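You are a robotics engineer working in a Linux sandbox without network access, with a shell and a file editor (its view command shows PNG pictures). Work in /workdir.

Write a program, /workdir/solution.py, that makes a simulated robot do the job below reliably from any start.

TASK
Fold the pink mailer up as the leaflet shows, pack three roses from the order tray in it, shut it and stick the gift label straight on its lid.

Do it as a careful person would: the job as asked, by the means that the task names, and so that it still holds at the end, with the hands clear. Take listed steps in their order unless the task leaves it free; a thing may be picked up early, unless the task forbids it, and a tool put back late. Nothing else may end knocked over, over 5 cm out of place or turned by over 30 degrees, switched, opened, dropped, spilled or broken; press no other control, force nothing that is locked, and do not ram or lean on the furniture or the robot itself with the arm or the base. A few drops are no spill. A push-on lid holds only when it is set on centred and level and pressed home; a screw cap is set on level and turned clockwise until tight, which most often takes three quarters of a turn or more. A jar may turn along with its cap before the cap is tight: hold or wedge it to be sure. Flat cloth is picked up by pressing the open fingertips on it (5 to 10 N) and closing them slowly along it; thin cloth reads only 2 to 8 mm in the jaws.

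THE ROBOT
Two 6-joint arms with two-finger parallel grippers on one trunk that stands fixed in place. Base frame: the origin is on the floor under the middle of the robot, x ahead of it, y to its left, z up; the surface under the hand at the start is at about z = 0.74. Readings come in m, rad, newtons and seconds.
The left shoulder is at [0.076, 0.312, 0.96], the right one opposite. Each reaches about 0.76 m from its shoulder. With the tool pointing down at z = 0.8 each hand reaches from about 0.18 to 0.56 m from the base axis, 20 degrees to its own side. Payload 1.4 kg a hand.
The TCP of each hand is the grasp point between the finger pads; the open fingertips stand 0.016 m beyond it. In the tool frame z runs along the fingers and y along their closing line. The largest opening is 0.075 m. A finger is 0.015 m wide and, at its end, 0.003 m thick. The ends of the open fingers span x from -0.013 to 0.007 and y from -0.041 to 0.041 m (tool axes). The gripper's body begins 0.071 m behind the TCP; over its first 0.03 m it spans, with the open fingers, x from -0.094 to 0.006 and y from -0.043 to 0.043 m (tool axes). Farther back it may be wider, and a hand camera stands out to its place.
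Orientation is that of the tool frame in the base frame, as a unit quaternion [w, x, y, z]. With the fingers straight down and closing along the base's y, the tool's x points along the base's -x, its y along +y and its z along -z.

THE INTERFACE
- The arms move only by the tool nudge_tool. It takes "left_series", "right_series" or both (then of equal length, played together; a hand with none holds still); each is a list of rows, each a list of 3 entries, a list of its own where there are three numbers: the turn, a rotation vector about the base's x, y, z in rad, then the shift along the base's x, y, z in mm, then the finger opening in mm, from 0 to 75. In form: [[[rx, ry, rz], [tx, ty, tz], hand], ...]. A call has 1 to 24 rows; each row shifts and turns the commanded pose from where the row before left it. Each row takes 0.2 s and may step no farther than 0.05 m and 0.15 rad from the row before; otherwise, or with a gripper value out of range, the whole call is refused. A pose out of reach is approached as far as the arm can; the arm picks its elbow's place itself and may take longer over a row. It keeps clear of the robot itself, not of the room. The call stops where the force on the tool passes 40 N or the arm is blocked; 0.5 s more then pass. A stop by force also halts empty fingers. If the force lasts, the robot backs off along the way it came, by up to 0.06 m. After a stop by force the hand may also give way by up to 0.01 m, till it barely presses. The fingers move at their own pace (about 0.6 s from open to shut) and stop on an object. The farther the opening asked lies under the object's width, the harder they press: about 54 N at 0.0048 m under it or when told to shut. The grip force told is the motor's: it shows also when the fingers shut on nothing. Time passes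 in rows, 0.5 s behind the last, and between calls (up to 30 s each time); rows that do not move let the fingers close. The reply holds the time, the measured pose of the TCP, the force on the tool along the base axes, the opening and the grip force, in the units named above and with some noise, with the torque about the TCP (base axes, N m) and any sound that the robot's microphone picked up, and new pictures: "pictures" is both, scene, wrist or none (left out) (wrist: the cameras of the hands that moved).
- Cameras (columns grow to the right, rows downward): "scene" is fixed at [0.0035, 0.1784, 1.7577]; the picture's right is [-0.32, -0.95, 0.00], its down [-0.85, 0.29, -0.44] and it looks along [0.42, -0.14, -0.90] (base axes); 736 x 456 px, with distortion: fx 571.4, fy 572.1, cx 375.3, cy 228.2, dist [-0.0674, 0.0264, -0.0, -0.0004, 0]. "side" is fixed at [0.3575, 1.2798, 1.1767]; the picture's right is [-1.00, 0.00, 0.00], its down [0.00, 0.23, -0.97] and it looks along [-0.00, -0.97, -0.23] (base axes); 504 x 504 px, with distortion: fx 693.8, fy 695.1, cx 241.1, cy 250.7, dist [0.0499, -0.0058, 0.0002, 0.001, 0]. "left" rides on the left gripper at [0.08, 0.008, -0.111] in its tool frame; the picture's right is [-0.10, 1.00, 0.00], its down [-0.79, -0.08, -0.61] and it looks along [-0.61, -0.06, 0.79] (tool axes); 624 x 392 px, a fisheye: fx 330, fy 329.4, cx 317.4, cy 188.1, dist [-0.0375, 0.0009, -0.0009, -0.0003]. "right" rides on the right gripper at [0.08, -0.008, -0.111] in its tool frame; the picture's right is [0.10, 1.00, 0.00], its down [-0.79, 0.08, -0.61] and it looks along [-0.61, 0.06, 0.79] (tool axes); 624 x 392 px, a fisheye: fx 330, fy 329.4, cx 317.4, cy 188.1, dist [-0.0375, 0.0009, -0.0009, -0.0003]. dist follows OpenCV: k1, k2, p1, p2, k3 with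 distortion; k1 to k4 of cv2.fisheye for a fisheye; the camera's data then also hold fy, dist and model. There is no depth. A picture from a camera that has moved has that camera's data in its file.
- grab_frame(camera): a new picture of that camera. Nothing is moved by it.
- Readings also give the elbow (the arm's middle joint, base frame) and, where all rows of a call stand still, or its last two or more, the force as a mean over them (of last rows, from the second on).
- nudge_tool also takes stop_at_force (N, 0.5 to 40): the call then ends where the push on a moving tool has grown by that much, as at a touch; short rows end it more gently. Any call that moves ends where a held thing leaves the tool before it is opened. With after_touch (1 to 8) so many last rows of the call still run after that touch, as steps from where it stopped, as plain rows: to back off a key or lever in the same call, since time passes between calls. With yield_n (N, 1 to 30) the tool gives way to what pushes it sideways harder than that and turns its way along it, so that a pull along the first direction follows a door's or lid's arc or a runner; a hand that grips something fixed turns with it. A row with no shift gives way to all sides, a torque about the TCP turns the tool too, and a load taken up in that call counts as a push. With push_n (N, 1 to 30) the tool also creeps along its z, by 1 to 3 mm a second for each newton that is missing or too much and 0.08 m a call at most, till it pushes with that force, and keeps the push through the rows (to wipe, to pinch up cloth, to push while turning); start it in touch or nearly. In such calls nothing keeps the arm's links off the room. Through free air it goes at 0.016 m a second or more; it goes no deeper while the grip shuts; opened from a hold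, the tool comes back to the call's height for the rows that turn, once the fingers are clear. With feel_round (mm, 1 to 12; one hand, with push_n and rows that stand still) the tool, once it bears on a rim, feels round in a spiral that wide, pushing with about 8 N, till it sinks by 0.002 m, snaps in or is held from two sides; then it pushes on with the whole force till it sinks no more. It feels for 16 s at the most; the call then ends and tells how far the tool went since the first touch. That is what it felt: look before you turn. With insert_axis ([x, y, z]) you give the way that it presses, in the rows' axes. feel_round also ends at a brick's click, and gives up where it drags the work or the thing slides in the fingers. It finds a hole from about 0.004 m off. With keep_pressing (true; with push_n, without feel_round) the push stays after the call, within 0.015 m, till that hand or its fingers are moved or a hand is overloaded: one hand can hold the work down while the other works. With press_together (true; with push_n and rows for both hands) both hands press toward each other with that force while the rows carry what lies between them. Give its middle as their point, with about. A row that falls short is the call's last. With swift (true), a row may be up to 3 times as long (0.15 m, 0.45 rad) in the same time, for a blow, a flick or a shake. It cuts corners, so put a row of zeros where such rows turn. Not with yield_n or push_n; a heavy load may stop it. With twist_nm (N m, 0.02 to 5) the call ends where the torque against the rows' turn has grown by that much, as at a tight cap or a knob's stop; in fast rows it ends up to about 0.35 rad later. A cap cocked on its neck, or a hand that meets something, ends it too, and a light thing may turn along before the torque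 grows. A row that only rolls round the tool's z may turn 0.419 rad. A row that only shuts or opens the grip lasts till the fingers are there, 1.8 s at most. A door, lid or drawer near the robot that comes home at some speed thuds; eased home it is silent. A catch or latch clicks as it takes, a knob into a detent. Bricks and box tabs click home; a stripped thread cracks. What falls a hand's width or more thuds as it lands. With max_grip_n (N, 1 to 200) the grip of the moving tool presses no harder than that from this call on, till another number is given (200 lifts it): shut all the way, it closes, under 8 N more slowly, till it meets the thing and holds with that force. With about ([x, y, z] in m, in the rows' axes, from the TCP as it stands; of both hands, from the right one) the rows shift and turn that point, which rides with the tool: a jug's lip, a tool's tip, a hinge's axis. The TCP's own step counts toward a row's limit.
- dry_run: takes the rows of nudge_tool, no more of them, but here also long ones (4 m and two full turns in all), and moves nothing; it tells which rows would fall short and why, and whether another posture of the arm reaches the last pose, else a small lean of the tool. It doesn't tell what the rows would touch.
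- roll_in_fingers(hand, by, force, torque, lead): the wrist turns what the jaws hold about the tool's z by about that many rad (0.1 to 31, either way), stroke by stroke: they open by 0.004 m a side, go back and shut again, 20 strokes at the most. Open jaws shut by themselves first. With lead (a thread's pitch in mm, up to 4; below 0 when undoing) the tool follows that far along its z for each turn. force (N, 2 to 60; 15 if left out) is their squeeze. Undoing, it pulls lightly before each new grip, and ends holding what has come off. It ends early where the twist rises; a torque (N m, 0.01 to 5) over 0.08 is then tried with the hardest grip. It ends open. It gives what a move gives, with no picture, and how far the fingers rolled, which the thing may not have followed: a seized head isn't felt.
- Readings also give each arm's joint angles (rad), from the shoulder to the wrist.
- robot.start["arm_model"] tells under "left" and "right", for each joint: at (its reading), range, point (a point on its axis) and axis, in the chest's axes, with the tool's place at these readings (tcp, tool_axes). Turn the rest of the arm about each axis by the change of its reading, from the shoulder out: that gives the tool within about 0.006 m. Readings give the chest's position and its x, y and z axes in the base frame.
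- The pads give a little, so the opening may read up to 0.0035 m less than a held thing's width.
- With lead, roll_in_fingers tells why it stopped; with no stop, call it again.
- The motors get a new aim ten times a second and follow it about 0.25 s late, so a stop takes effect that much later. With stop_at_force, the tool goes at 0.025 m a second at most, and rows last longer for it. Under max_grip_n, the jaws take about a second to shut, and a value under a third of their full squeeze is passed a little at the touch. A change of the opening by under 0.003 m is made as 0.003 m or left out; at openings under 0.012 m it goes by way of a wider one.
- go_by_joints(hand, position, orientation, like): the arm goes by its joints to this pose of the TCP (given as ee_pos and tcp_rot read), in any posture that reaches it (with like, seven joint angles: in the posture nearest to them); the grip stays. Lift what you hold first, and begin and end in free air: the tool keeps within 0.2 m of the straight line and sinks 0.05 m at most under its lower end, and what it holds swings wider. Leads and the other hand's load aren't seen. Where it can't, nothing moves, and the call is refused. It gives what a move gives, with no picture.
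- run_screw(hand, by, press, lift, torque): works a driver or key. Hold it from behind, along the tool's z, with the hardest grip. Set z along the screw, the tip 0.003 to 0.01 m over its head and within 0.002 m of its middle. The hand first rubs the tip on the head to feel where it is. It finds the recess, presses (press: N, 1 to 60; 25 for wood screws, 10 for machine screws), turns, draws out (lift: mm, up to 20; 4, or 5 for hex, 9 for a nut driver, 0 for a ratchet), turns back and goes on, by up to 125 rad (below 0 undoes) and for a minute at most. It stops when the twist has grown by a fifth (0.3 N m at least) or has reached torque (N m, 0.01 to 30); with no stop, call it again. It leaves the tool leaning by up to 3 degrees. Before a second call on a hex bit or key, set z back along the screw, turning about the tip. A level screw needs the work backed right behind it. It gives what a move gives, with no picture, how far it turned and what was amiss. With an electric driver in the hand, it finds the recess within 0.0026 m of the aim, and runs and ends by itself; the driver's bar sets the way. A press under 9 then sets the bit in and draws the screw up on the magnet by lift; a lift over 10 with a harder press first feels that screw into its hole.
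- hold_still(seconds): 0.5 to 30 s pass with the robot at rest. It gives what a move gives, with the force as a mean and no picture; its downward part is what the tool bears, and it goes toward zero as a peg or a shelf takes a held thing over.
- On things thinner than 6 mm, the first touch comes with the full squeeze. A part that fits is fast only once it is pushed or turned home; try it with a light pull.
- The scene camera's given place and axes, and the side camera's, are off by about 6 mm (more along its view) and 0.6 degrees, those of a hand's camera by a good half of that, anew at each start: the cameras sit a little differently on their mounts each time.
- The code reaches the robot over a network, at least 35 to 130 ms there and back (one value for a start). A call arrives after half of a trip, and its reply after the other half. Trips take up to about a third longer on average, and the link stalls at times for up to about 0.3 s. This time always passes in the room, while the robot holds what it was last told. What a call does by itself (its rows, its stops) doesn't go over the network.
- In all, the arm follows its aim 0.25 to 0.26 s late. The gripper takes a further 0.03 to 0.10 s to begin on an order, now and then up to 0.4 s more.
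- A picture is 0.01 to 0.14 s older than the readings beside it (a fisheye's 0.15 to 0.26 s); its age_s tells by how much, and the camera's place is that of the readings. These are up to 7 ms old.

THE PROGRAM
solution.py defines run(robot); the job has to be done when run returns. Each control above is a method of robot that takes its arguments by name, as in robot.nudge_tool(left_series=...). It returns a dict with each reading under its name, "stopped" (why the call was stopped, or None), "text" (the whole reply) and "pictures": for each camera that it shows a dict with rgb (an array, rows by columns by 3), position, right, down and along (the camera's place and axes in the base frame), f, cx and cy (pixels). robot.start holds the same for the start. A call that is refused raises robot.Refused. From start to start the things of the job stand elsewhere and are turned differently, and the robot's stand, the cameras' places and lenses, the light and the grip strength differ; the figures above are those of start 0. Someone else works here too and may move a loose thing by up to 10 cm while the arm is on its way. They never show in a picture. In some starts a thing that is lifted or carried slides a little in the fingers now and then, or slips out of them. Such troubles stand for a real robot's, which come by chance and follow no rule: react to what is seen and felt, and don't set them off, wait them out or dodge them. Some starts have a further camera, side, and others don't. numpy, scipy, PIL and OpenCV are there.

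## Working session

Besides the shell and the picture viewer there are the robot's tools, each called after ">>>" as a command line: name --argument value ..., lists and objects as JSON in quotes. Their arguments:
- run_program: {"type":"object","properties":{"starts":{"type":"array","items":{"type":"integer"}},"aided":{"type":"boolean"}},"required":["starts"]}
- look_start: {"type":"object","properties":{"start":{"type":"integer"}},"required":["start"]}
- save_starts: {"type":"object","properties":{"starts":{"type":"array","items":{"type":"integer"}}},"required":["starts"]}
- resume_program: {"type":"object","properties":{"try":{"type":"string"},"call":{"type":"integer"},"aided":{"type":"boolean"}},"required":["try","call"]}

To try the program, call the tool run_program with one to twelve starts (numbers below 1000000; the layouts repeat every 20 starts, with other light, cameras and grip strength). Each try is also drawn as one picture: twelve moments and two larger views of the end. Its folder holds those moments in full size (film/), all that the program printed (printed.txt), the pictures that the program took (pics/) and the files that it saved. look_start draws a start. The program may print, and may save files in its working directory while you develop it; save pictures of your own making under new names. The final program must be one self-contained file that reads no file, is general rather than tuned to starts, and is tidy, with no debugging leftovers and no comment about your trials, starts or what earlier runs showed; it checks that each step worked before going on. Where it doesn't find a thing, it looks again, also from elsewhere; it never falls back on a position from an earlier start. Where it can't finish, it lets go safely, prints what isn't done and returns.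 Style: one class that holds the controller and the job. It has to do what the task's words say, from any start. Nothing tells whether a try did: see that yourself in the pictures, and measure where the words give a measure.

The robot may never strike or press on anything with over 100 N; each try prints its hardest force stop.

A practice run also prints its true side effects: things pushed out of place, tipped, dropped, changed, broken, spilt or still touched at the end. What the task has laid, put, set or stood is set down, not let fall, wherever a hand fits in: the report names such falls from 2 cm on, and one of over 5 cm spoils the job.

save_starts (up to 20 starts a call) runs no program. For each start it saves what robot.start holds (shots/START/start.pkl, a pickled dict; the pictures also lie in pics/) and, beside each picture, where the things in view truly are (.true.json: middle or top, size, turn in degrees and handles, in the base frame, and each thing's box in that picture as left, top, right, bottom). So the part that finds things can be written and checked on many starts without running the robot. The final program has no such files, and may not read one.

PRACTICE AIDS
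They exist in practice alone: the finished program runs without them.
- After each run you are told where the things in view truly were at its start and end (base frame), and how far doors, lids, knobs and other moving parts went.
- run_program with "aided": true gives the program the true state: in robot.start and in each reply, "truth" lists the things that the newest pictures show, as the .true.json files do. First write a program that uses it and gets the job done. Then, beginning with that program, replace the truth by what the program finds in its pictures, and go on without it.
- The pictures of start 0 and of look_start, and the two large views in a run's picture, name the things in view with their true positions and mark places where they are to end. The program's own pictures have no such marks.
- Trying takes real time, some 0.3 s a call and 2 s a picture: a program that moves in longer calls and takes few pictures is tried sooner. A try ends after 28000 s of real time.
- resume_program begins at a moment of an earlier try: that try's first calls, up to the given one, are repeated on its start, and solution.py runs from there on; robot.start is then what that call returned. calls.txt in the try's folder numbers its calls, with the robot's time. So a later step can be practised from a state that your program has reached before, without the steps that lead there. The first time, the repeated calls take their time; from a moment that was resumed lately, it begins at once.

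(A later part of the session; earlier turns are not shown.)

```bash
cd /workdir && cat src/g_job.py
```

```text
    # ------------------------------------------------------------------ the job

    def slide(self, sides, place, pull):
        """The hands that hold the mailer slide it to this origin and yaw."""
        paths = {side: [] for side in sides}
        for side, share in product(sides, np.linspace(0.1, 1, 10)):
            last = (paths[side] or [self.way[side]])[-1]
            way = self.turned(self.way[side], 2, share * np.degrees(place[1] - self.yaw), (0, 0, 0))
            point = way.point + share * (place[0] - self.origin)
            ahead = (point - last.point) / max(np.linalg.norm(point - last.point), 0.001)
            paths[side].append(way._replace(point=point, force=way.force + pull * ahead, speed=6))
        self.move(paths, hold=2)
        self.origin, self.yaw = place

    def make_room(self, holder, *paths, own=()):
        """The holding hand slides the mailer to where the other can follow these paths, and itself later its own."""
        place = self.best_place([(-holder, path) for path in paths] + [(holder, path) for path in (*own, [self.way[holder]])])
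        if place:
            out = np.maximum(-holder * self.to_mailer(place[0]), 0) * [0, -holder, 0]
            self.travel(-holder, self.shifted(self.aside(-holder), out))
            self.hold_down(holder, 2)
            self.slide([holder], place, 0.5)
            self.hold_down(holder)
            self.look(-holder)

    def lay_out_blank(self):
        """Both hands slide the flat blank to where there is room to fold it."""
        flat, grip = self.fold, self.path_grip_ear(LEFT, 19)
        paths = [(RIGHT, self.path_press(RIGHT, *ON_BASE)), (LEFT, self.path_pry_ear(LEFT)), (LEFT, grip),
                 (LEFT, self.path_lift_wall(LEFT, grip[-1])), (RIGHT, self.path_press(RIGHT, *ON_FLAP))]
        self.fold = {**flat, ('wall', BACK): 24}
        paths.append((LEFT, self.path_turn_lid_over(LEFT)))
        self.fold = {**flat, ('wall', BACK): 95, 'tilt': 75, 'lift': 25}
        paths += [(LEFT, self.path_tip_over(LEFT)), (RIGHT, [self.on_front_wall(RIGHT, share) for share in (0, 0.3, 1)])]
        self.fold = flat
        place = self.best_place(paths)
        for _ in range(3):
            if not place or np.linalg.norm(place[0] - self.origin) + 0.15 * abs(place[1] - self.yaw) < 0.02:
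                return
            for side in NAME:
                self.press(side, (0, 110, 3), (0, -5, 15), 6)
            self.slide(NAME, place, 2.5)
            for side in NAME:
                self.release(side)
            self.travel(RIGHT, self.aside(RIGHT))
            self.look(LEFT)

    def pry_ear(self, attempt):
        path = self.path_pry_ear(LEFT, (10, 9, 11, 8, 12, 9)[attempt])
        self.play(LEFT, path[:2])
        self.settle(LEFT)
        self.go(LEFT, *path[2:])
        self.look(LEFT, {('ear', BACK, LEFT): 19})

    def lift_back_wall(self, _):
        ear = ('ear', BACK, LEFT)
        self.until(lambda: self.fold[ear] > 9, self.pry_ear, 'the back ear does not lift', 6)
        path = self.path_grip_ear(LEFT, self.fold[ear])
        if self.grip(LEFT, [self.drawn(path[0], 40), *path]):
            self.go(LEFT, *self.path_lift_wall(LEFT, path[-1]))
        self.look(LEFT, {ear: 35, ('wall', BACK): 24})

    def turn_lid_over(self, _):
        self.play(LEFT, self.path_turn_lid_over(LEFT))
        self.wait(10)
        self.go(LEFT, *self.path_leave_wall(LEFT))
        self.look(LEFT, {('wall', BACK): 98, ('ear', BACK, LEFT): -40, ('ear', BACK, RIGHT): -20})

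    def tip_over(self, _):
        self.play(LEFT, self.path_tip_over(LEFT))
        self.origin = self.to_base((25, 0, 0))
        self.look(LEFT, {'tilt': 78, 'lift': 20, ('wall', BACK): 85, **{('ear', BACK, side): -20 for side in NAME}})

    def raise_front_wall(self, _):
        self.until(lambda: self.fold['tilt'] > 55, self.tip_over, 'the mailer does not stay on its lid')
        if self.grip(RIGHT, [self.on_front_wall(RIGHT, 0, 60, height=height) for height in (80, 25)]):
            path = [self.on_front_wall(RIGHT, share) for share in np.linspace(0.1, 1, 10)]
            self.go(RIGHT, *path, path[-1]._replace(force=3 * path[-1].force))
            self.hold_down(RIGHT)
            self.fold.update({'tilt': 0, 'lift': 0, ('wall', FRONT): 88})
        expected = {'tilt': self.fold['tilt'], ('wall', BACK): 84, **{('ear', BACK, side): -18 for side in NAME}}
        if self.gap(RIGHT) < 1.2:
            self.release(RIGHT, 40, 80)
            self.fold['wall', FRONT], expected['wall', FRONT] = 0, 45
        self.look(LEFT, expected)

    def raise_walls(self):
        """Stands the back wall up, and the front wall, which the right hand goes on holding."""
        back = ('wall', BACK)
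        self.press(RIGHT, *ON_BASE)
        self.look(LEFT)
        self.until(lambda: self.fold[back] > 14, self.lift_back_wall, 'the back wall does not lift')
        self.play(LEFT, self.path_flatten_ear(LEFT))
        self.release(RIGHT)
        self.press(RIGHT, *ON_FLAP)
        self.look(LEFT, {('ear', BACK, LEFT): 10, back: self.fold[back]})
        self.until(lambda: self.fold[back] > 70, self.turn_lid_over, 'the back wall does not stay up')
        self.release(RIGHT)
        self.travel(RIGHT, self.aside(RIGHT))
        self.until(lambda: self.fold['wall', FRONT] > 70, self.raise_front_wall, 'the front wall is not up')
        self.fix({'tilt': 0, 'lift': 0, ('wall', FRONT): 88})

    def nudge_back_wall(self, side, attempt):
        back = ('wall', BACK)
        self.play(side, self.path_nudge_wall(side, 87 + attempt if self.fold[back] < 87 else 90 - attempt))
        self.look(side, {back: 87})

    def fold_ear(self, side, end, attempt):
        way_in, way_out = self.path_fold_ear(side, end, 162 + 6 * attempt)
        self.play(side, way_in)
        self.wait(3 + 6 * attempt)
        self.go(side, *way_out)
        self.look(side, {('ear', end, side): 85})

    def roll_side_wall(self, side):
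        path = self.path_roll(side)
        self.travel(side, path[0])
        if self.fold['outer', side] < 15:
            hold, held_at, moved = self.way[-side]._replace(speed=4), self.tip(-side), self.tip_up(side)
            self.go(side, *(self.shifted(way, moved) for way in path[1:3]))
            self.move({side: [self.shifted(path[3], moved)], -side: [hold]})
            self.origin = self.to_base((self.tip(-side) - held_at) * [1, 1, 0])
            path = self.path_roll(side)[4:]
        self.go(side, *path)

    def stroke(self, side, squeeze):
        """The fingers shut lightly on the side wall and drag its inner leaf down till they slip; tells if it is rolled."""
        self.go(side, *(self.on_rolled_wall(side, 40, gap) for gap in (16, 16, 0)), hold=6, max_grip_n=squeeze)
        rolled = 7 < self.gap(side) < 12 or squeeze < 8
        for push in range(14, 33, 3):
            if rolled and self.reply[NAME[side] + '_grip_force'] < 30 and self.clicks < 2 and self.tip(side)[2] > 24:
                self.go(side, self.on_rolled_wall(side, 38, 0, push))
        self.go(side, *(self.on_rolled_wall(side, self.tip(side)[2], gap, 5) for gap in (0, 0, 18)), hold=3)
        return rolled

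    def lock_side_wall(self, side, _):
        """Rolls the side wall over the ears, and strokes and presses its inner leaf down till its tabs click home."""
        if self.fold['outer', side] < 80:
            self.roll_side_wall(side)
        else:
            self.play(side, self.path_take_side_wall(side, -12, 30, 33))
        for squeeze in (16, 7, 18, 7, 20, 7, 22, 7):
            if self.clicks >= 2 or not self.stroke(side, squeeze):
                break
        self.release(side, 28, 60)
        self.go(side, self.at(side, (-55, 90, 135), (0, -33, 0), 28), max_grip_n=200)
        self.look(side, {('outer', side): 90, ('top', side): 78, ('inner', side): 101})
        if self.clicks < 2 and self.fold['outer', side] > 80:
            self.press(side, *ON_LEAF)
            self.release(side, draw=30)

    def lock_side(self, side):
        """Folds one side's ears in and locks its wall over them."""
        self.make_room(-side, self.path_roll(side), *(sum(self.path_fold_ear(side, end), []) for end in (BACK, FRONT)),
                       self.path_press(side, *ON_LEAF))
        for end in (BACK, FRONT):
            self.until(lambda: self.fold['ear', end, side] > 74, lambda attempt: self.fold_ear(side, end, attempt),
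                       'an ear does not stay folded in', 4)
        self.until(lambda: abs(self.fold['wall', BACK] - 87) < 3.5, lambda attempt: self.nudge_back_wall(side, attempt),
                   'the back wall does not stand upright', 6)
        self.clicks = 0
        self.until(lambda: self.clicks >= 2, lambda attempt: self.lock_side_wall(side, attempt),
                   f'the {NAME[side]} wall does not lock', 4)
        self.fix({('outer', side): 90, ('top', side): 80, ('inner', side): 99, ('ear', BACK, side): 90, ('ear', FRONT, side): 90})
        self.look(side)

    def take_side_wall(self, side, *place):
        """A hand takes hold of its side's locked wall and presses the mailer on the table."""
        for _ in range(3):
            if self.grip(side, self.path_take_side_wall(side, *place), 6, 12):
                return self.hold_down(side)
            self.look(side)
        raise self.Failed('the mailer cannot be held')

    def hand_over(self, side, *place):
        """This hand takes the mailer over from the other."""
        self.make_room(-side, self.path_take_side_wall(side, *place))
        self.take_side_wall(side, *place)
        self.release(-side, 28, 70)
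        self.look(-side)

    def fold_mailer(self):
        self.until(lambda: self.scene_camera, self.calibrate, 'the flat mailer, the tray or the label is not found')
        self.lay_out_blank()
        self.raise_walls()
        self.lock_side(LEFT)
        self.hand_over(LEFT, -5, 28, 33)
        self.lock_side(RIGHT)

    def inside(self, place):
        return (np.abs(self.to_mailer(place)[:2]) < (54, 85)).all()

    def seek_roses(self, attempt):
        """Looks for the roses that are not packed: on the tray, and then all over the table."""
        middle, half = self.things['tray'].middle, 0.14
        if attempt:
            self.park(LEFT)
            scene = self.scene_view()
            self.find_tray([scene])
            places = [place for place in self.find_roses([scene], (0.42, 0.25), 0.32) if not self.inside(place)]
            middle = min(places or [middle], key=lambda place: np.linalg.norm(place - middle))
        self.note_roses([place for place in self.find_roses([self.look_at(LEFT, middle + [0, 0, 0.06])], middle, half)
                         if not self.inside(place)])

    def take_rose(self, lean, attempt):
        """Lifts the farthest rose, lower down at each attempt as it may be lying; tells whether it is in the fingers."""
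        self.roses = []
        self.until(lambda: self.roses, self.seek_roses, 'no rose is found')
        number = np.argmax(np.linalg.norm(self.roses - self.shoulder(LEFT), axis=1))
        place, rise = self.roses[number], max(2 - 5 * attempt, -8)
        down = min((self.on_rose(place, spin, lean, 64, rise, 12) for spin in sorted(range(-150, 151, 10), key=abs)),
                   key=lambda way: self.awkward(LEFT, [way, self.eased(way, 80)], 'tray', f'rose {number}'))
        self.travel(LEFT, self.eased(self.drawn(down, 45), 25))
        if self.from_above([self.hand_view(LEFT)], 0.035, place, (0.012, 0.012), 0.002)[1]['red'].mean() < 0.5:
            return False
        self.go(LEFT, down, hold=2)
        self.settle(LEFT)
        self.go(LEFT, down._replace(gap=0), hold=8, max_grip_n=10)
        held = 30 < self.gap(LEFT) < 60
        self.taken_from[LEFT] = down
        self.go(LEFT, self.eased(down._replace(gap=0 if held else 64), 80, 15))
        return held and self.gap(LEFT) > 25

    def pack_rose(self, attempt):
        """Sets a rose in the first free place in the mailer, and counts those that are in it."""
        slot = max(SLOTS, key=lambda slot: min([36, *(np.linalg.norm(place[:2] - slot[:2]) for place in self.packed)]))
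        if self.take_rose(slot[3], attempt):
            self.load[LEFT] = 38
            self.play(LEFT, self.path_set_rose(slot))
            self.load[LEFT] = 0
            way_out = self.path_set_rose(slot, self.gap(LEFT) + 7)[::-1]
            self.go(LEFT, *way_out[:1] * 3, *way_out)
        self.taken_from = {}
        view = self.look_at(LEFT, self.to_base((0, 0, 50)))
        self.look(LEFT)
        self.packed = [self.to_mailer(place) for place in self.find_roses([view], self.origin, 0.11) if self.inside(place)]

    def pack_roses(self):
        self.make_room(LEFT, self.path_take_side_wall(RIGHT), own=map(self.path_set_rose, SLOTS))
        self.release(LEFT, 28, 70)
        self.look(LEFT)
        for number in range(len(SLOTS)):
            self.until(lambda: len(self.packed) > number, self.pack_rose, 'a rose is not in the mailer', 5)
        self.note_roses([])
        self.go(LEFT, self.way[LEFT], max_grip_n=200)

    def bend_wing(self, side):
        if self.grip(side, [self.on_wing(side, self.fold['wing', side], 50, draw) for draw in (90, 0)]):
            self.go(side, *self.path_bend_wing(side))
            self.release(side, 30, 80)
        self.look(side, {('wing', side): 35, 'lid': self.fold['lid']})

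    def pinch_wing(self, side, attempt):
        way_in, way_out = self.path_pinch_wing(side)
        self.play(side, way_in, hold=5 + 15 * attempt)
        self.go(side, *way_out)
        self.look(side, {('wing', side): 94, 'lid': self.fold['lid']})

    def fold_wing(self, side):
        wing = ('wing', side)
        self.make_room(-side, [self.on_wing(side, 0, 50, 90)], self.path_bend_wing(side), sum(self.path_pinch_wing(side), []))
        self.until(lambda: self.fold[wing] > 20, lambda _: self.bend_wing(side), 'a wing of the lid does not bend')
        self.until(lambda: self.fold[wing] > 89, lambda attempt: self.pinch_wing(side, attempt),
                   'a wing of the lid does not stay folded in')

    def bend_tuck(self, _):
        lid, tuck = self.fold['lid'], self.fold['tuck']
        if self.grip(RIGHT, [self.on_tuck(RIGHT, lid, tuck, 60, radius) for radius in (80, 33)]):
            path = self.path_bend_tuck(RIGHT)
            self.go(RIGHT, *path[:-2])
            self.wait(8)
            self.go(RIGHT, *path[-2:])
            self.release(RIGHT, 40, 55)
        self.look(RIGHT, {'lid': -8, 'tuck': 65})

    def lower_lid(self, _):
        self.play(RIGHT, self.path_lower_lid(RIGHT))
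        self.look(RIGHT, {'lid': 39, 'tuck': self.fold['tuck']})

    def shut_lid(self, _):
        self.until(lambda: self.fold['lid'] > 25, self.lower_lid, 'the lid does not come down')
        self.play(RIGHT, self.path_shut_lid(RIGHT))
        self.look(RIGHT, {'lid': 90, 'tuck': 89})

    def shut_mailer(self):
        self.take_side_wall(RIGHT)
        self.look(LEFT)
        self.fold_wing(LEFT)
        self.hand_over(LEFT)
        self.make_room(LEFT, [self.on_tuck(RIGHT, 0, 0, 60, 80)], self.path_bend_tuck(RIGHT))
        self.until(lambda: self.fold['tuck'] > 50, self.bend_tuck, 'the tuck does not stay bent')
        self.fold_wing(RIGHT)
        upright, self.fold = self.fold, {**self.fold, 'lid': 39}
        shutting, self.fold = self.path_shut_lid(RIGHT), upright
        self.make_room(LEFT, self.path_lower_lid(RIGHT), shutting, self.path_lay_label(self.label_hold(), self.to_base(LABEL_PLACE)),
                       own=[self.path_press(LEFT, *ON_RIDGE)])
        self.release(LEFT, 28, 70)
        self.look(LEFT)
        self.press(LEFT, *ON_RIDGE)
        self.look(RIGHT)
        self.until(lambda: self.fold['lid'] > 85, self.shut_lid, 'the lid does not stay shut')
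        self.release(LEFT)
        self.look(LEFT)

    def seek_label(self, attempt):
        if attempt:
            self.park(RIGHT)
            self.find_label([self.scene_view()])
        place, yaw = self.label
        return self.find_label([self.look_at(RIGHT, place)], place, (0.16, 0.16), 0.001, np.degrees(yaw) + np.arange(-7, 7.5, 0.5))

    def take_label(self):
        """Peels the label off the feeder by the end that stands out; gives the hold."""
        if not any(map(self.seek_label, range(3))):
            raise self.Failed('the label is not found')
        hold = self.label_hold()
        self.play(RIGHT, [self.on_label(*self.label, hold, u, z, 24) for u, z in ((-70, 25), (-26, 1))])
        self.settle(RIGHT)
        self.go(RIGHT, self.on_label(*self.label, hold, -25, 6), hold=6, max_grip_n=30)
        self.go(RIGHT, *(self.on_label(*self.label, hold, u, z, speed=4) for u, z in PEEL))
        return hold

    def stick_label(self):
        hold, middle = self.take_label(), self.to_base(LABEL_PLACE)
        self.load[RIGHT] = 50
        self.travel(RIGHT, self.path_lay_label(hold, middle)[0])
        self.load[RIGHT] = 0
        self.settle(RIGHT)
        self.look_at(LEFT, middle + [0, 0, 0.05])
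        for way in self.path_lay_label(hold, middle)[1:]:
            self.go(RIGHT, way)
            self.mark('at', view=self.hand_view(LEFT), who='stick_label')
        for u in (20, 0, -15, -30):
            path = [way._replace(gap=24) for way in self.path_press(LEFT, np.add(LABEL_PLACE, (u, 0, 5)), (0, 5, 20), 6)]
            if u > 0:
                self.play(LEFT, path)
                self.go(RIGHT, *(self.on_label(middle, self.yaw, hold, u, z, 12, 3) for u, z in (*[(-26, 13)] * 4, (-38, 16), (-55, 18))))
                self.travel(RIGHT, self.aside(RIGHT))
            self.go(LEFT, *path[1:], path[-1], *path[2:0:-1])
        self.release(LEFT)
        self.look_at(LEFT, middle)

    def let_go(self, side):
        """A hand puts back what it carries, lets go of the mailer and leaves."""
        if side in self.taken_from and self.gap(side) > 0.15:
            down = self.taken_from[side]._replace(gap=self.opening[side])
            self.play(side, [self.eased(down, 40), down])
        if np.linalg.norm(self.tip(side)) < 220 or side in self.taken_from:
            self.release(side, min(self.gap(side) + 20, 75), 60)
        self.park(side)

    def work(self):
        steps = {'fold the mailer': self.fold_mailer, 'pack the roses': self.pack_roses, 'shut the lid': self.shut_mailer,
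                 'stick the label on': self.stick_label}
        try:
            for name in list(steps):
                steps[name]()
                del steps[name]
        except (self.Failed, self.robot.Refused) as trouble:
            print(f'Not done: {", ".join(steps)}. Reason: {trouble}.')
        for side in sorted(NAME, key=lambda side: -self.way[side].force[2]):
            try:
                self.let_go(side)
            except (self.Failed, self.robot.Refused) as trouble:
                print(f'Not done: take the {NAME[side]} hand clear. Reason: {trouble}.')
```

```bash
cd /workdir && sed -n 265,372p src/a_head.py
```

```text
        tcp, axes = self.tool(side)
        return self.to_mailer(tcp + axes @ [0, self.way[side].finger * self.gap(side) / 2000, 0.016])

    def to_base(self, point):
        return self.origin + np.asarray(point, float) @ self.rot(2, self.yaw).T / 1000

    def to_mailer(self, point):
        return (point - self.origin) @ self.rot(2, self.yaw) * 1000

    # ------------------------------------------------------------------ motion

    def at(self, side, point, turn=(0, 0, 0), gap=0, force=(0, 0, 0), finger=0, speed=30):
        """A Way in the mailer's frame; turn is the hand's spin and its lean toward +u and toward its own side."""
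        frame, mirror = self.rot(2, self.yaw), np.array([1., side, 1.])
        spin, back, out = np.radians(turn)
        axes = frame @ self.matrix([-side * out, back, 0]) @ self.rot(2, side * spin) @ DOWN
        return Way(self.to_base(mirror * point), axes, gap, frame @ (mirror * force), side * finger, speed)

    def posture(self, side, q, gap=0):
        tcp, axes = self.chain(side, q)[:2]
        return Way(tcp + 0.016 * axes[:, 2], axes, gap, np.zeros(3), 0, 35)

    @staticmethod
    def tcp(way):
        return way.point - way.axes @ [0, way.finger * way.gap / 2000, 0.016]

    def turned(self, way, axis, angle, pivot):
        """This Way, turned about an axis of the mailer's frame through the pivot."""
        frame = self.rot(2, self.yaw)
        turn, pivot = frame @ self.rot(axis, np.radians(angle)) @ frame.T, self.to_base(pivot)
        return way._replace(point=pivot + turn @ (way.point - pivot), axes=turn @ way.axes, force=turn @ way.force)

    @staticmethod
    def eased(way, rise=0., speed=6):
        """This Way without its force, and higher by so many mm."""
        return way._replace(point=way.point + [0, 0, rise / 1000], force=np.zeros(3), speed=speed)

    def shifted(self, way, shift):
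        return way._replace(point=way.point + self.to_base(shift) - self.origin)

    @staticmethod
    def drawn(way, distance, speed=20):
        """This Way, drawn back along the fingers."""
        return way._replace(point=way.point - way.axes[:, 2] * distance / 1000, speed=speed)

    def resync(self, side):
        """Takes the measured pose as the commanded one, as the robot does at the start and after a stop."""
        q = self.joints(side)
        self.command[side] = (np.array(self.reply[NAME[side] + '_ee_pos']), self.chain(side, q)[1])
        self.aim[side], self.heading[side] = q, np.zeros(6)
        self.restart_path(side)

    def restart_path(self, side):
        tcp, axes = self.true_tool(side, self.aim[side], self.heading[side], self.error[side])
        self.way[side] = Way(tcp + 0.016 * axes[:, 2], axes, self.opening[side], np.zeros(3), 0, 30)

    def between(self, a, b, share):
        point, gap, force, finger = (x + (y - x) * share for x, y in
                                     ((a.point, b.point), (a.gap, b.gap), (a.force, b.force), (a.finger, b.finger)))
        return Way(point, self.matrix(self.vector(b.axes @ a.axes.T) * share) @ a.axes, gap, force, finger, b.speed)

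    def row_count(self, a, b):
        turn = np.linalg.norm(self.vector(b.axes @ a.axes.T))
        return int(np.ceil(max(np.linalg.norm(b.point - a.point) * 1000 / b.speed, turn / min(0.13, 0.015 * b.speed),
                               np.linalg.norm(b.force - a.force) / 3, 0.1)))

    def sample(self, paths):
        """Cuts the hands' paths into rows that are played together, easing into the last point."""
        steps, last = [], dict(self.way)
        legs = max(map(len, paths.values()))
        for k in range(legs):
            goal = {side: path[min(k, len(path) - 1)] for side, path in paths.items()}
            count = max(self.row_count(last[side], goal[side]) for side in paths)
            shares = np.arange(1., count + 1)
            if k == legs - 1 and count > 1 and max(way.speed for way in goal.values()) > 8:
                shares = np.r_[shares[:-1], count - 0.45, count - 0.15, count]
            steps += [{side: self.between(last[side], goal[side], share / count) for side in paths}
                      for share in shares]
            last = goal
        return steps

    def bend(self, side, q, way):
        """How far the joints give under the force of this Way."""
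        torque = self.jacobian(side, q).T @ np.r_[way.force, np.cross(way.point - self.tcp(way), way.force)]
        return torque * (1 / STIFFNESS + GIVE)

    def within_reach(self, side, way):
        """This Way, with the hand leaned and spun as far as the joints' ranges and the trunk make it necessary."""
        for _ in range(60):
            q = self.joints_for(side, self.tcp(way), way.axes, 0)
            over = q - np.clip(q, JOINT_LOW + 0.03, JOINT_HIGH - 0.03)
            if over.any():
                lean = -0.02 * np.sign(1 if over[2] < 0 else over[3]) * np.array([-np.sin(q[0]), np.cos(q[0]), 0])
            elif self.off_blocks(self.balls(side, q + self.bend(side, q, way), way.gap), [TRUNK]) < 9:
                lean = (0, 0.02, 0)
            else:
                break
            way = way._replace(axes=self.matrix(lean) @ way.axes @ self.rot(2, 0.02 * np.sign(over[5])))
        return way

    def drive(self, side, way, state, final):
        """The command that puts the soft arm on this Way: led by the joints' friction and by the force asked."""
        aim, heading, _, opening, _ = state
        way = self.within_reach(side, way)
        if abs(way.gap - opening) >= 3 and (way.gap >= 12 or way.gap == 0 or final):
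            opening = way.gap
        q = self.joints_for(side, self.tcp(way) + self.offset[side], way.axes, heading)
        new_heading = np.clip(heading + (q - aim) / 0.002, -1, 1)
```

```bash
cd /workdir && cat src/c_see.py src/d_fit.py
```

```text
    # ------------------------------------------------------------------ pictures

    def scene_view(self):
        picture = self.robot.grab_frame(camera='scene')['pictures']['scene']
        given = picture['position'], np.transpose([picture['right'], picture['down'], picture['along']])
        return self.masked(View(picture, *(self.scene_camera or given)))

    def masked(self, view):
        """The View with the pixels marked that the arms may hide."""
        hidden = np.zeros(view.picture['rgb'].shape[:2], np.uint8)
        for side in NAME:
            q = self.solve(side, *self.tool(side))
            middles, radii = self.balls(side, q, self.gap(side))
            middles, radii = np.vstack([middles, np.linspace(*self.chain(side, q)[3][1:3], 6)]), np.r_[radii, [0.06] * 6]
            ahead = (middles - view.position) @ view.axes[:, 2] > radii + 0.01
            sizes = view.picture['f'] * (radii / np.linalg.norm(middles - view.position, axis=1) + 0.02)
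            for pixel, size in zip(self.project(view, middles)[ahead], sizes[ahead]):
                cv2.circle(hidden, np.int32(np.clip(pixel, -9999, 9999)), int(size), 1, -1)
        return view._replace(hidden=hidden > 0)

    def hand_view(self, side):
        self.wait(0.5)
        camera = self.true_camera(side, *self.strain(side, *self.reading(side)), self.error[side])
        picture = self.robot.grab_frame(camera=NAME[side])['pictures'][NAME[side]]
        return self.masked(View(picture, *camera, play=4 if self.way[side].force.any() else 1))

    def viewpoints(self, side, target, scatter, farthest):
        """Many postures, well clear of everything, from which the hand's camera sees the target."""
        spin, back, out, distance = self.random.uniform([-2.2, -0.6, -0.5, 0.2], [2.2, 0.5, 0.9, farthest], (3000, 4)).T
        axes = self.rot(0, -side * out) @ self.rot(1, back) @ self.rot(2, spin) @ DOWN
        target = target + self.random.uniform(-scatter, scatter, (3000, 3)) * [1, 1, 0]
        q, spare = self.reach(side, target - axes @ SIGHT * distance[:, None] - axes @ CAMERA, axes)
        middles, radii = self.balls(side, q, 0)
        return q[(spare > 14) & (self.clearance(side, q, 0) > 50) & ((middles[..., 2] - radii).min(1) > TABLE + 0.09)]

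    def look_at(self, side, target):
        """A View of the target from close above."""
        q = np.vstack([self.viewpoints(side, target, 0.005, 0.25), self.joints(side)])
        cost = np.linalg.norm(q - q[-1], axis=1) + 8 * (self.chain(side, q)[1] @ SIGHT)[:, 2]
        self.travel(side, self.posture(side, q[np.argmin([*cost[:-1], np.inf])]))
        return self.hand_view(side)

    @staticmethod
    def project(view, points):
        picture, d = view.picture, view.picture['dist']
        x, y, z = np.moveaxis((points - view.position) @ view.axes, -1, 0)
        if picture['model'] == 'fisheye':
            r = np.hypot(x, y) + 1e-12
            angle = np.arctan2(r, z)
            scale = angle * np.polyval([*d[3::-1], 1], np.minimum(angle, 1.5) ** 2) / r
            x, y = x * scale, y * scale
        else:
            x, y = x / z, y / z
            r2 = x * x + y * y
            scale = np.polyval([d[4], d[1], d[0], 1], r2) + 2 * (d[2] * y + d[3] * x)
            x, y = x * scale + d[3] * r2, y * scale + d[2] * r2
        return np.stack([picture['f'] * x + picture['cx'], picture['fy'] * y + picture['cy']], -1)

    @staticmethod
    def colours(view, pixels):
        """The picture's colours at a grid of pixels; black outside it."""
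        return cv2.remap(view.picture['rgb'].astype(np.float32), pixels.astype(np.float32), None, cv2.INTER_LINEAR)

    @staticmethod
    def visible(view, pixels):
        column, row = np.moveaxis(np.int32(np.clip(pixels + 1.5, 0, np.add(view.hidden.shape[::-1], 1))), -1, 0)
        return np.pad(~view.hidden, 1)[row, column]

    @staticmethod
    def tints(rgb):
        """Where colours are those of the card, the roses or the tray, and how cool and how bright they are."""
        r, g, b = np.moveaxis(np.log(rgb + np.float32(4)), -1, 0)
        flush = r - g + 0.65 * (b - g)
        return {'flush': flush, 'pink': (flush > 0.19) & (r - g > 0.14) & (r - g < 0.75) & (b - g > -0.08), 'red': flush > 0.85,
                'teal': (r - g < -0.4) & (g > 3), 'cool': np.minimum(b - r, 0.1), 'bright': b}

    def from_above(self, views, height, middle=(0.55, 0), half=(0.45, 0.75), step=0.004, slope=np.eye(3)):
        """A grid on a level or sloping plane at this height over the table, and the tints seen there (wood if hidden)."""
        x, y = np.meshgrid(*(np.arange(-h, h, step) for h in half))
        points = np.dstack([x, y, 0 * x]) @ slope.T + [*middle[:2], TABLE + height]
        total, count = np.array([0.8, 0.65, 0.5]), 0.01
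        for view in views:
            pixels = self.project(view, points)
            seen = self.visible(view, pixels)[..., None]
            total, count = total + seen * self.colours(view, pixels), count + seen
        return points, self.tints(total / count)

    def match(self, plan, cues, yaws):
        """The score, place and yaw at which a thing fits a view from above best.

        Each cue is a tint, outlines (mm) within which it is strong, and outlines within which it is weak.
        The score is the geometric mean of the cues' contrasts.
        """
        points, tints = plan
        step, best = 1000 * np.linalg.norm(points[0, 1] - points[0, 0]), (-np.inf,)
        size = int(max(np.linalg.norm(np.vstack(weak), axis=1).max() for _, _, weak in cues) / step) + 2

        def kernel(outlines, yaw):
            mask = np.zeros((2 * size + 1,) * 2, np.uint8)
            for outline in outlines:
                corners = 16 * (outline @ self.rot(2, yaw)[:2, :2].T / step + size)
                cv2.fillPoly(mask, [np.int32(corners)], 255, cv2.LINE_AA, 4)
            return np.float32(mask / mask.sum())
        for yaw in np.radians(yaws):
            contrasts = [cv2.filter2D(np.float32(tints[tint]), -1, kernel(strong, yaw) - kernel(weak, yaw),
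                                      borderType=cv2.BORDER_REPLICATE) for tint, strong, weak in cues]
            score = np.prod(np.maximum(contrasts, 0), 0) ** (1 / len(cues))
            if score.max() > best[0]:
                best = score.max(), points.reshape(-1, 3)[score.argmax()], yaw
        return best

    @staticmethod
    def oblong(front, back, half_width, middle=0):
        return np.array([(front, -half_width), (back, -half_width), (back, half_width), (front, half_width)]) + [0, middle]

    # ------------------------------------------------------------------ finding things

    def find_blank(self, views):
        """Finds the flat blank by its shape."""
        card = list(OUTLINE.values())
        cues = [('pink', card, [(outline - [50, 0]) * 1.22 + [50, 0] for outline in card])]
        score, place, yaw = self.match(self.from_above(views, 0), cues, range(-180, 180, 3))
        return (place, yaw) if score > 0.15 else None

    def find_leaflet(self, views):
        """Finds the leaflet's foot; all that is behind its leaning face counts as taken."""
        cues = [('bright', [self.oblong(0, 20, 50, v)], [self.oblong(-20, 0, 50, v)]) for v in (-160, 160)]
        cues += [('cool', [self.oblong(0, 25, 208)], [self.oblong(-20, 0, 208), *(self.oblong(-20, 10, 25, v) for v in (245, -245))])]
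        score, place, yaw = self.match(self.from_above(views, 0, self.origin[:2] + [0.35, 0], (0.2, 0.5)), cues, range(-30, 31))
        if score > 0.3:
            axes = self.rot(2, yaw) @ self.rot(1, 0.35)
            self.things['leaflet'] = Block(place + axes @ [0.1, 0, 0.3], axes, np.array([0.1, 0.215, 0.3]))
        self.last_score = score
        return score > 0.3

    def find_tray(self, views):
        cues = [('teal', [self.oblong(-80, 80, 110)], [self.oblong(-100, 100, 130)])]
        score, place, yaw = self.match(self.from_above(views, 0.01, (0.45, 0), (0.35, 0.7)), cues, range(0, 180, 3))
        if score > 0.09:
            self.things['tray'] = Block(place - [0, 0, 0.01], self.rot(2, yaw), np.array([0.08, 0.11, 0.014]))
        self.last_score = score
        return score > 0.09

    def label_cues(self):
        return [*(('bright', [self.oblong(-37, 37, 4, 21 * side)], [self.oblong(-37, 37, 4, 29 * side)]) for side in NAME),
                *(('bright', [self.oblong(29.5 * end, 37.5 * end, 25)], [self.oblong(37.5 * end, 45.5 * end, 25)])
                  for end in (FRONT, BACK))]

    def find_roses(self, views, middle, half):
        """The places on the table of all that looks like a rose within a square."""
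        points, tints = self.from_above(views, 0.035, middle, (half, half), 0.0015)
        red = cv2.morphologyEx(np.uint8(tints['red']), cv2.MORPH_CLOSE, np.ones((5, 5), np.uint8))
        depth = cv2.GaussianBlur(1.5 * cv2.distanceTransform(red, cv2.DIST_L2, 5), (0, 0), 3)
        places = []
        while depth.max() > 9:
            places.append(points.reshape(-1, 3)[depth.argmax()] - [0, 0, 0.035])
            depth[np.linalg.norm((points - places[-1])[..., :2], axis=2) < 0.034] = 0
        return places

    def find_label(self, views, middle=(0.52, -0.35), half=(0.3, 0.35), step=0.003, yaws=range(-80, 81, 4)):
        """Finds the bright label that stands out over the edge of the dark feeder."""
        top, round_it = self.oblong(42, 100, 55), self.oblong(-80, 150, 120)
        cues = [*self.label_cues(), ('bright', [self.oblong(-37, 37, 25)], [top]), ('cool', [top], [round_it])]
        score, place, yaw = self.match(self.from_above(views, LABEL_HEIGHT, middle, half, step), cues, yaws)
        if score > 0.33:
            self.label, axes = (place, yaw), self.rot(2, yaw)
            self.things['feeder'] = Block(place + axes @ [0.045, 0, -LABEL_HEIGHT], axes, np.array([0.06, 0.06, 0.076]))
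            self.things['label'] = Block(place, axes, np.array([0.038, 0.025, 0.004]))
        self.last_score = score
        return score > 0.33

    def survey(self, views):
        """Notes where the things round the mailer stand, from the first View that shows each; tells if all are seen."""
        found = [any(find([view]) for view in views) for find in (self.find_leaflet, self.find_label, self.find_tray)]
        if found[2]:
            self.note_roses(self.find_roses(views[:1], self.things['tray'].middle, 0.14))
        return all(found)

    def note_roses(self, places):
        self.roses = places
        self.things = {name: block for name, block in self.things.items() if not name.startswith('rose')}
        for number, place in enumerate(places):
            self.things[f'rose {number}'] = Block(place, np.eye(3), np.array([0.022, 0.022, 0.056]))

    # ------------------------------------------------------------------ calibration on the flat blank

    def rim_points(self):
        """Points along the flat blank's rim, and the way that it runs there with the card on its right."""
        points, ways = [], []
        for line in RIM:
            for a, b in np.stack([line[:-1], line[1:]], 1):
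                length = np.linalg.norm(b - a)
                for share in np.linspace(3, length - 3, int(length / 4) * (length > 7)) / length:
                    points += [(*(a + share * (b - a)) * [1, side], 2.5) for side in NAME]
                    ways += [(*(b - a) / length * [side, 1], 0) for side in NAME]
        return self.to_base(points), ways @ self.rot(2, self.yaw).T

    def find_rim(self, view, pixels, outward, reach):
        """Where pink turns to wood on lines across the rim, and whether it does."""
        along = np.arange(-reach - 3, reach + 3.01, 0.5)
        rgb = self.colours(view, pixels[:, None] + outward[:, None] * along[:, None])
        flush, light = rgb @ [1, -2, 1], rgb.sum(-1) + 20
        drop = sum(flush[:, k:k - 12] - flush[:, k + 4:k - 8] for k in (3, 4, 5)) / 3
        inside = flush[:, :-12] / light[:, :-12]
        score = drop / light[:, :-12] * ((inside > 0.08) & (inside < 0.35) & (light[:, 12:] > 0.33 * light[:, :-12]))
        at = np.clip(np.argmax(score * (1 - 0.3 * np.abs(along[6:-6]) / reach), 1), 1, score.shape[1] - 2)
        each = np.arange(len(pixels))
        before, peak, after = drop[each, at - 1], drop[each, at], drop[each, at + 1]
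        offset = along[at + 6] + 0.5 * np.clip(0.5 * (before - after) / np.minimum(before - 2 * peak + after, -1e-6), -1, 1)
        found = pixels + outward * offset[:, None]
        return found, (score[each, at] > 0.035) & self.visible(view, found)

    def place_camera(self, view, reaches, spread=(1, 1)):
        """The View with its camera put where the blank's rim fits the picture, or None."""
        points, ways = self.rim_points()
        change = np.zeros(6)

        def moved(change):
            return View(view.picture, view.position + change[:3], self.matrix(change[3:]) @ view.axes, view.hidden)

        def misses(change):
            pixels = np.sum((self.project(moved(change), points[seen]) - found[seen]) * outward[seen], 1)
            return np.r_[pixels, change / np.repeat(spread, 3)]
        for reach in reaches:
            pixels = self.project(moved(change), points)
            outward = (self.project(moved(change), points + 1e-4 * ways) - pixels)[:, ::-1] * [1, -1]
            outward /= np.linalg.norm(outward, axis=1)[:, None]
            found, seen = self.find_rim(view, pixels, outward, reach)
            fit = least_squares(misses, change, loss='cauchy', f_scale=reach / 5, x_scale=[1, 1, 1, 4, 4, 4])
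            change = fit.x
        return moved(change) if seen.sum() > 100 and np.median(np.abs(fit.fun)) < 0.5 else None

    def sighting_ways(self, side, count=16):
        """Poses, as unlike as can be, from which the hand's camera sees the blank; in the order of a short tour."""
        q = self.viewpoints(side, self.origin + [0.02, 0, 0], 0.045, 0.36)
        gaps = cdist(*[q * [2, 1.5, 1, 1, 1, 0.7]] * 2)
        chosen = [0]
        while len(chosen) < count:
            chosen.append(gaps[chosen].min(0).argmax())
        return [self.posture(side, q[k]) for k in sorted(chosen, key=lambda k: q[k, 5])]

    def placed(self, sight):
        side, joints, view = sight
        return View(view.picture, *self.true_camera(side, *joints, self.error[side]), view.hidden)

    def fit_errors(self, sights):
        """Fits both arms' errors and the blank's place to the pictures; tells whether they agree."""
        spread = np.r_[ERROR_SPREAD, ERROR_SPREAD, 0.015, 0.015, 0.03]
        for reaches in ((50, 40, 30, 20, 12, 6, 3, 3), (20, 12, 6, 3, 3)):
            placed = []
            for sight in sights:
                view = self.place_camera(self.placed(sight), reaches)
                if view:
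                    placed.append((*sight[:2], view))

            def unpack(values):
                *errors, shift, yaw = np.split(values * spread, [len(ERROR), -3, -1])
                return dict(zip(NAME, ERROR + errors)), np.r_[shift, 0], yaw[0]

            def misses(values):
                errors, shift, yaw = unpack(values)
                turn, each = self.rot(2, yaw), []
                for side, joints, view in placed:
                    position, axes = self.true_camera(side, *joints, errors[side])
                    ahead = self.origin + shift + turn @ (view.position + 0.2 * view.axes[:, 2] - self.origin)
                    twist = axes @ (turn @ view.axes).T
                    each.append(np.r_[(position + 0.2 * axes[:, 2] - ahead) / 0.0004, twist[[2, 0, 1], [1, 2, 0]] / 0.00175])
                return np.r_[np.ravel(each), values]
            fit = least_squares(misses, np.zeros(len(spread)), max_nfev=4)
            fit = least_squares(misses, fit.x, loss='cauchy', f_scale=3, ftol=1e-3)
            self.error, shift, yaw = unpack(fit.x)
            self.origin, self.yaw = self.origin + shift, self.yaw + yaw
        good = np.abs(fit.fun[:6 * len(placed)]).reshape(-1, 6).max(1) < 5
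        self.last_score = (len(placed), good.sum(), np.std(fit.fun[:6 * len(placed)].reshape(-1, 6)[good]))
        return all(sum(ok for ok, each in zip(good, placed) if each[0] == side) >= 10 for side in NAME)

    def park(self, side):
        """Takes a hand up and out to its side, where it hides nothing from the scene camera."""
        self.travel(side, Way(np.array([0.25, 0.48 * side, TABLE + 0.22]), DOWN, 0, np.zeros(3), 0, 30))

    def overview(self):
        for side in NAME:
            self.park(side)
        return [self.scene_view()]

    def tour(self, side):
        """Yields a hand's Views of the flat blank, each with its joints' readings."""
        self.park(-side)
        for way in self.sighting_ways(side):
            self.travel(side, way)
            view = self.hand_view(side)
            yield side, self.strain(side, *self.reading(side)), view

    def calibrate(self, _):
        """Finds everything, and learns from the flat blank, if it stays put, where the hands and cameras truly are."""
        self.error = {side: ERROR.copy() for side in NAME}
        views = self.overview()
        first = self.find_blank(views)
        blank = first or self.find_blank([self.look_at(side, np.array([0.38, 0.1 * side, TABLE + 0.12])) for side in NAME])
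        if not blank:
            return
        self.origin, self.yaw = blank
        self.survey(views)
        sights, views = [*self.tour(LEFT), *self.tour(RIGHT)], self.overview()
        last = self.find_blank(views)
        if first and last and np.linalg.norm(first[0] - last[0]) > 0.007 or not self.fit_errors(sights):
            return
        for side in NAME:
            self.restart_path(side)
        scene = self.place_camera(views[0], (12, 8, 5, 3, 2, 2), (0.008, 0.012)) or views[0]
        if self.survey([scene, *map(self.placed, sights)]):
            self.scene_camera, self.front_limit = scene[1:3], self.rim_points()[0][:, 0].min() + 0.055

    # ------------------------------------------------------------------ seeing how the mailer is folded
    # A state lists the mailer's shift (u, v) and turn from where it is thought to be, and then the values of self.fold.

    def edges(self, views, state, sighted=True):
        """Yields the Edges of the panels' near faces in each View."""
        fold, turn = dict(zip(self.fold, state[3:])), self.rot(2, np.radians(state[2]))
        axes, shifts = map(np.array, zip(*(self.frame(panel, fold) for panel in OUTLINE)))
        axes, shifts = turn @ axes, shifts @ turn.T + [*state[:2], 0]
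        for view in views:
            eye = (self.to_mailer(view.position) - shifts)[:, None] @ axes
            flat = EDGE + np.outer(eye[EDGE_PANEL, 0, 2] > 1.5, [0, 0, 3])
            points = np.einsum('nij,knj->kni', axes[EDGE_PANEL], flat) + shifts[EDGE_PANEL]
            pixels, within, ahead = self.project(view, self.to_base(points))
            outward = (ahead - pixels)[:, ::-1] * [1, -1]
            length = np.linalg.norm(outward, axis=1) + 1e-9
            outward *= (np.sign(np.sum(outward * (pixels - within), 1)) / length)[:, None]
            length, shape = np.minimum(5 * length, 12), np.zeros(view.hidden.shape, np.uint8)
            if sighted:
                local = (points[1] - shifts[:, None]) @ axes
                share = (local[..., 2] - 1.5) / (local - eye + 1e-9)[..., 2]
                u, v, _ = np.int32(np.clip(local + share[..., None] * (eye - local) + 300, 0, 599)).T
                length *= ~((PANEL_MAP[v, u] == np.arange(len(axes))) & (np.abs(share.T - 0.5) < 0.5)).any(1)
                for number in range(len(axes)):
                    cv2.fillPoly(shape, [np.int32(8 * pixels - 4 * outward)[EDGE_PANEL == number]], 1, shift=3)
            yield Edges(pixels, outward, length, shape)

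    def card_map(self, view):
        """+1 where a View shows the card or the roses, -1 where it shows something else, 0 where it is hidden."""
        tints = self.tints(view.picture['rgb'])
        middle = np.mean([np.median(np.r_[tints['flush'][tints['pink'] == kind], 0.4 * kind]) for kind in (0, 1)])
        return np.float32(np.clip(8 * (cv2.GaussianBlur(tints['flush'], (0, 0), 0.8) - middle), -1, 1) * ~view.hidden)

    @staticmethod
    def profiles(image, edges, offsets):
        lines = edges.pixels[:, None] + edges.outward[:, None] * np.reshape(offsets, (-1, 1))
        return cv2.remap(image, np.float32(lines), None, cv2.INTER_LINEAR)

    def agreement(self, views, cards, state):
        """How well a state fits the pictures, and the share of its silhouette that is not card."""
        total = 0
        for view, card, edges in zip(views, cards, self.edges(views, state)):
            crowd = np.maximum(1 - cdist(edges.pixels, edges.pixels) / 7, 0) @ edges.length / 7
            contrast = edges.length / np.maximum(crowd, 1) @ self.profiles(card, edges, (-2, 2)) @ (1, -1)
            covered = card[edges.shape > 0]
            total += (np.array([covered.sum() + 4 * contrast, np.sum(covered < 0), np.sum(covered != 0)])
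                      * np.linalg.norm(view.position - self.origin) / view.picture['f'] / view.play)
        return total[0], (total[1] + 0.01) / (total[2] + 0.01)

    def find_edges(self, card, edges, reach):
        """How far out each edge is found in a picture, and the length of edge for which that counts."""
        bare = ~self.profiles(edges.shape, edges, (3, 7)).any(1)
        sums = np.cumsum(self.profiles(card, edges, np.arange(-reach - 2, reach + 8.1, 0.5) - 0.25), 1)
        inside, here, near, far = sums[:, :-20], sums[:, 4:-16], sums[:, 8:-12], sums[:, 20:]
        drop = (here - inside) / 4 - np.where(bare[:, None], (far - here) / 24 + (near - here) / 12, (near - here) / 4)
        offsets = np.arange(-reach, reach + 0.1, 0.5)
        seen = (drop.max(1) > 1.05) & (bare | EDGE_CUT & (reach < 10))
        return offsets[np.argmax(drop * (drop > 1.05) * (1 - 0.2 * np.abs(offsets) / reach), 1)], seen * edges.length

    def refine(self, views, cards, state, spread, reaches):
        """The state near this one at which the panels' edges lie on those in the pictures; the cameras may give a little."""
        size = len(state)
        spread, change = np.r_[spread, np.kron([view.play for view in views], CAMERA_PLAY)], np.zeros(size + 6 * len(views))

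        def edges_at(change, sighted=False):
            moved = [view._replace(position=view.position + play[:3], axes=self.matrix(play[3:]) @ view.axes)
                     for view, play in zip(views, (change * spread)[size:].reshape(-1, 6))]
            return list(self.edges(moved, state + (change * spread)[:size], sighted))
        for reach in reaches:
            each = edges_at(change, True)
            goal, length = np.hstack([self.find_edges(card, edges, reach) for card, edges in zip(cards, each)])
            slopes = 1e5 * np.array([np.hstack([np.sum((new.pixels - old.pixels) * old.outward, 1) for old, new in
                                                zip(each, edges_at(change + step))]) for step in 1e-5 * np.eye(len(change))])
            goal += change @ slopes
            for scale in np.geomspace(reach / 2, max(reach / 6, 0.8), 8):
                weights = length / 20 / (scale + (goal - change @ slopes) ** 2 / scale / 3) ** 2
                change = np.linalg.solve(weights * slopes @ slopes.T + np.eye(len(change)), weights * slopes @ goal)
        self.last_score = (change * spread)[size:]
        return state + (change * spread)[:size]

    def fit_mailer(self, views, expected):
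        """Fits the mailer's place and folds to the pictures; expected are the folds that should just have changed."""
        cards, parts = [self.card_map(view) for view in views], ['u', 'v', 'turn', *self.fold]
        spread = np.array([12 if part in expected else self.drift.get(part, 2.5) for part in parts])

        def best(states):
            return max(states, key=lambda state: self.agreement(views, cards, state)[0])
        starts = [np.r_[0, 0, 0, list({**self.fold, **change}.values())] for change in (expected, {})[:1 + bool(expected)]]
        for scatter in (0, 30, 60):
            if scatter:
                starts = [np.r_[self.search(lambda draws: [-self.agreement(views, cards, np.r_[draw, start[3:]])[0] for draw in draws],
                                            start[:3], scatter * np.array([1, 1, 0.3]), 5, 30), start[3:]] for start in starts]
            state = best([self.refine(views, cards, start, spread, (24, 12, 6)) for start in starts])
            for part in expected:
                number, (low, high) = parts.index(part), sorted((expected[part], self.fold[part]))
                state = best([state, *(np.r_[state[:number], value, state[number + 1:]] for value in np.arange(low - 20, high + 30, 4))])
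            state = self.refine(views, cards, state, spread, (8, 4))
            self.misfit = self.agreement(views, cards, state)[1], scatter
            if self.misfit[0] < 0.08:
                self.origin, self.yaw = self.to_base([*state[:2], 0]), self.yaw + np.radians(state[2])
                self.fold = dict(zip(self.fold, state[3:]))
                return True
        return False

    def look(self, side, expected=None):
        """Takes a hand aside and sees how the mailer lies and is folded; failing that, looks again from elsewhere."""
        before, self.fold = self.fold, {**self.fold, **(expected or {})}
        self.travel(side, self.aside(side))
        loose = {part: angle for part, angle in self.fold.items() if part not in self.drift}
        self.fold = before
        views = [self.hand_view(side), self.hand_view(-side), self.scene_view()]
        if not self.fit_mailer(views, expected or {}):
            views[2] = self.look_at(side, self.to_base((0, 0, 130)))
            self.park(side)
            if not self.fit_mailer([*views, self.scene_view()], {**loose, **(expected or {})}):
                raise self.Failed('the mailer is not seen as it should be')

    def fix(self, angles):
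        """Notes folds that cannot change any more."""
        self.fold.update(angles)
        self.drift.update(dict.fromkeys(angles, 0.01))
```

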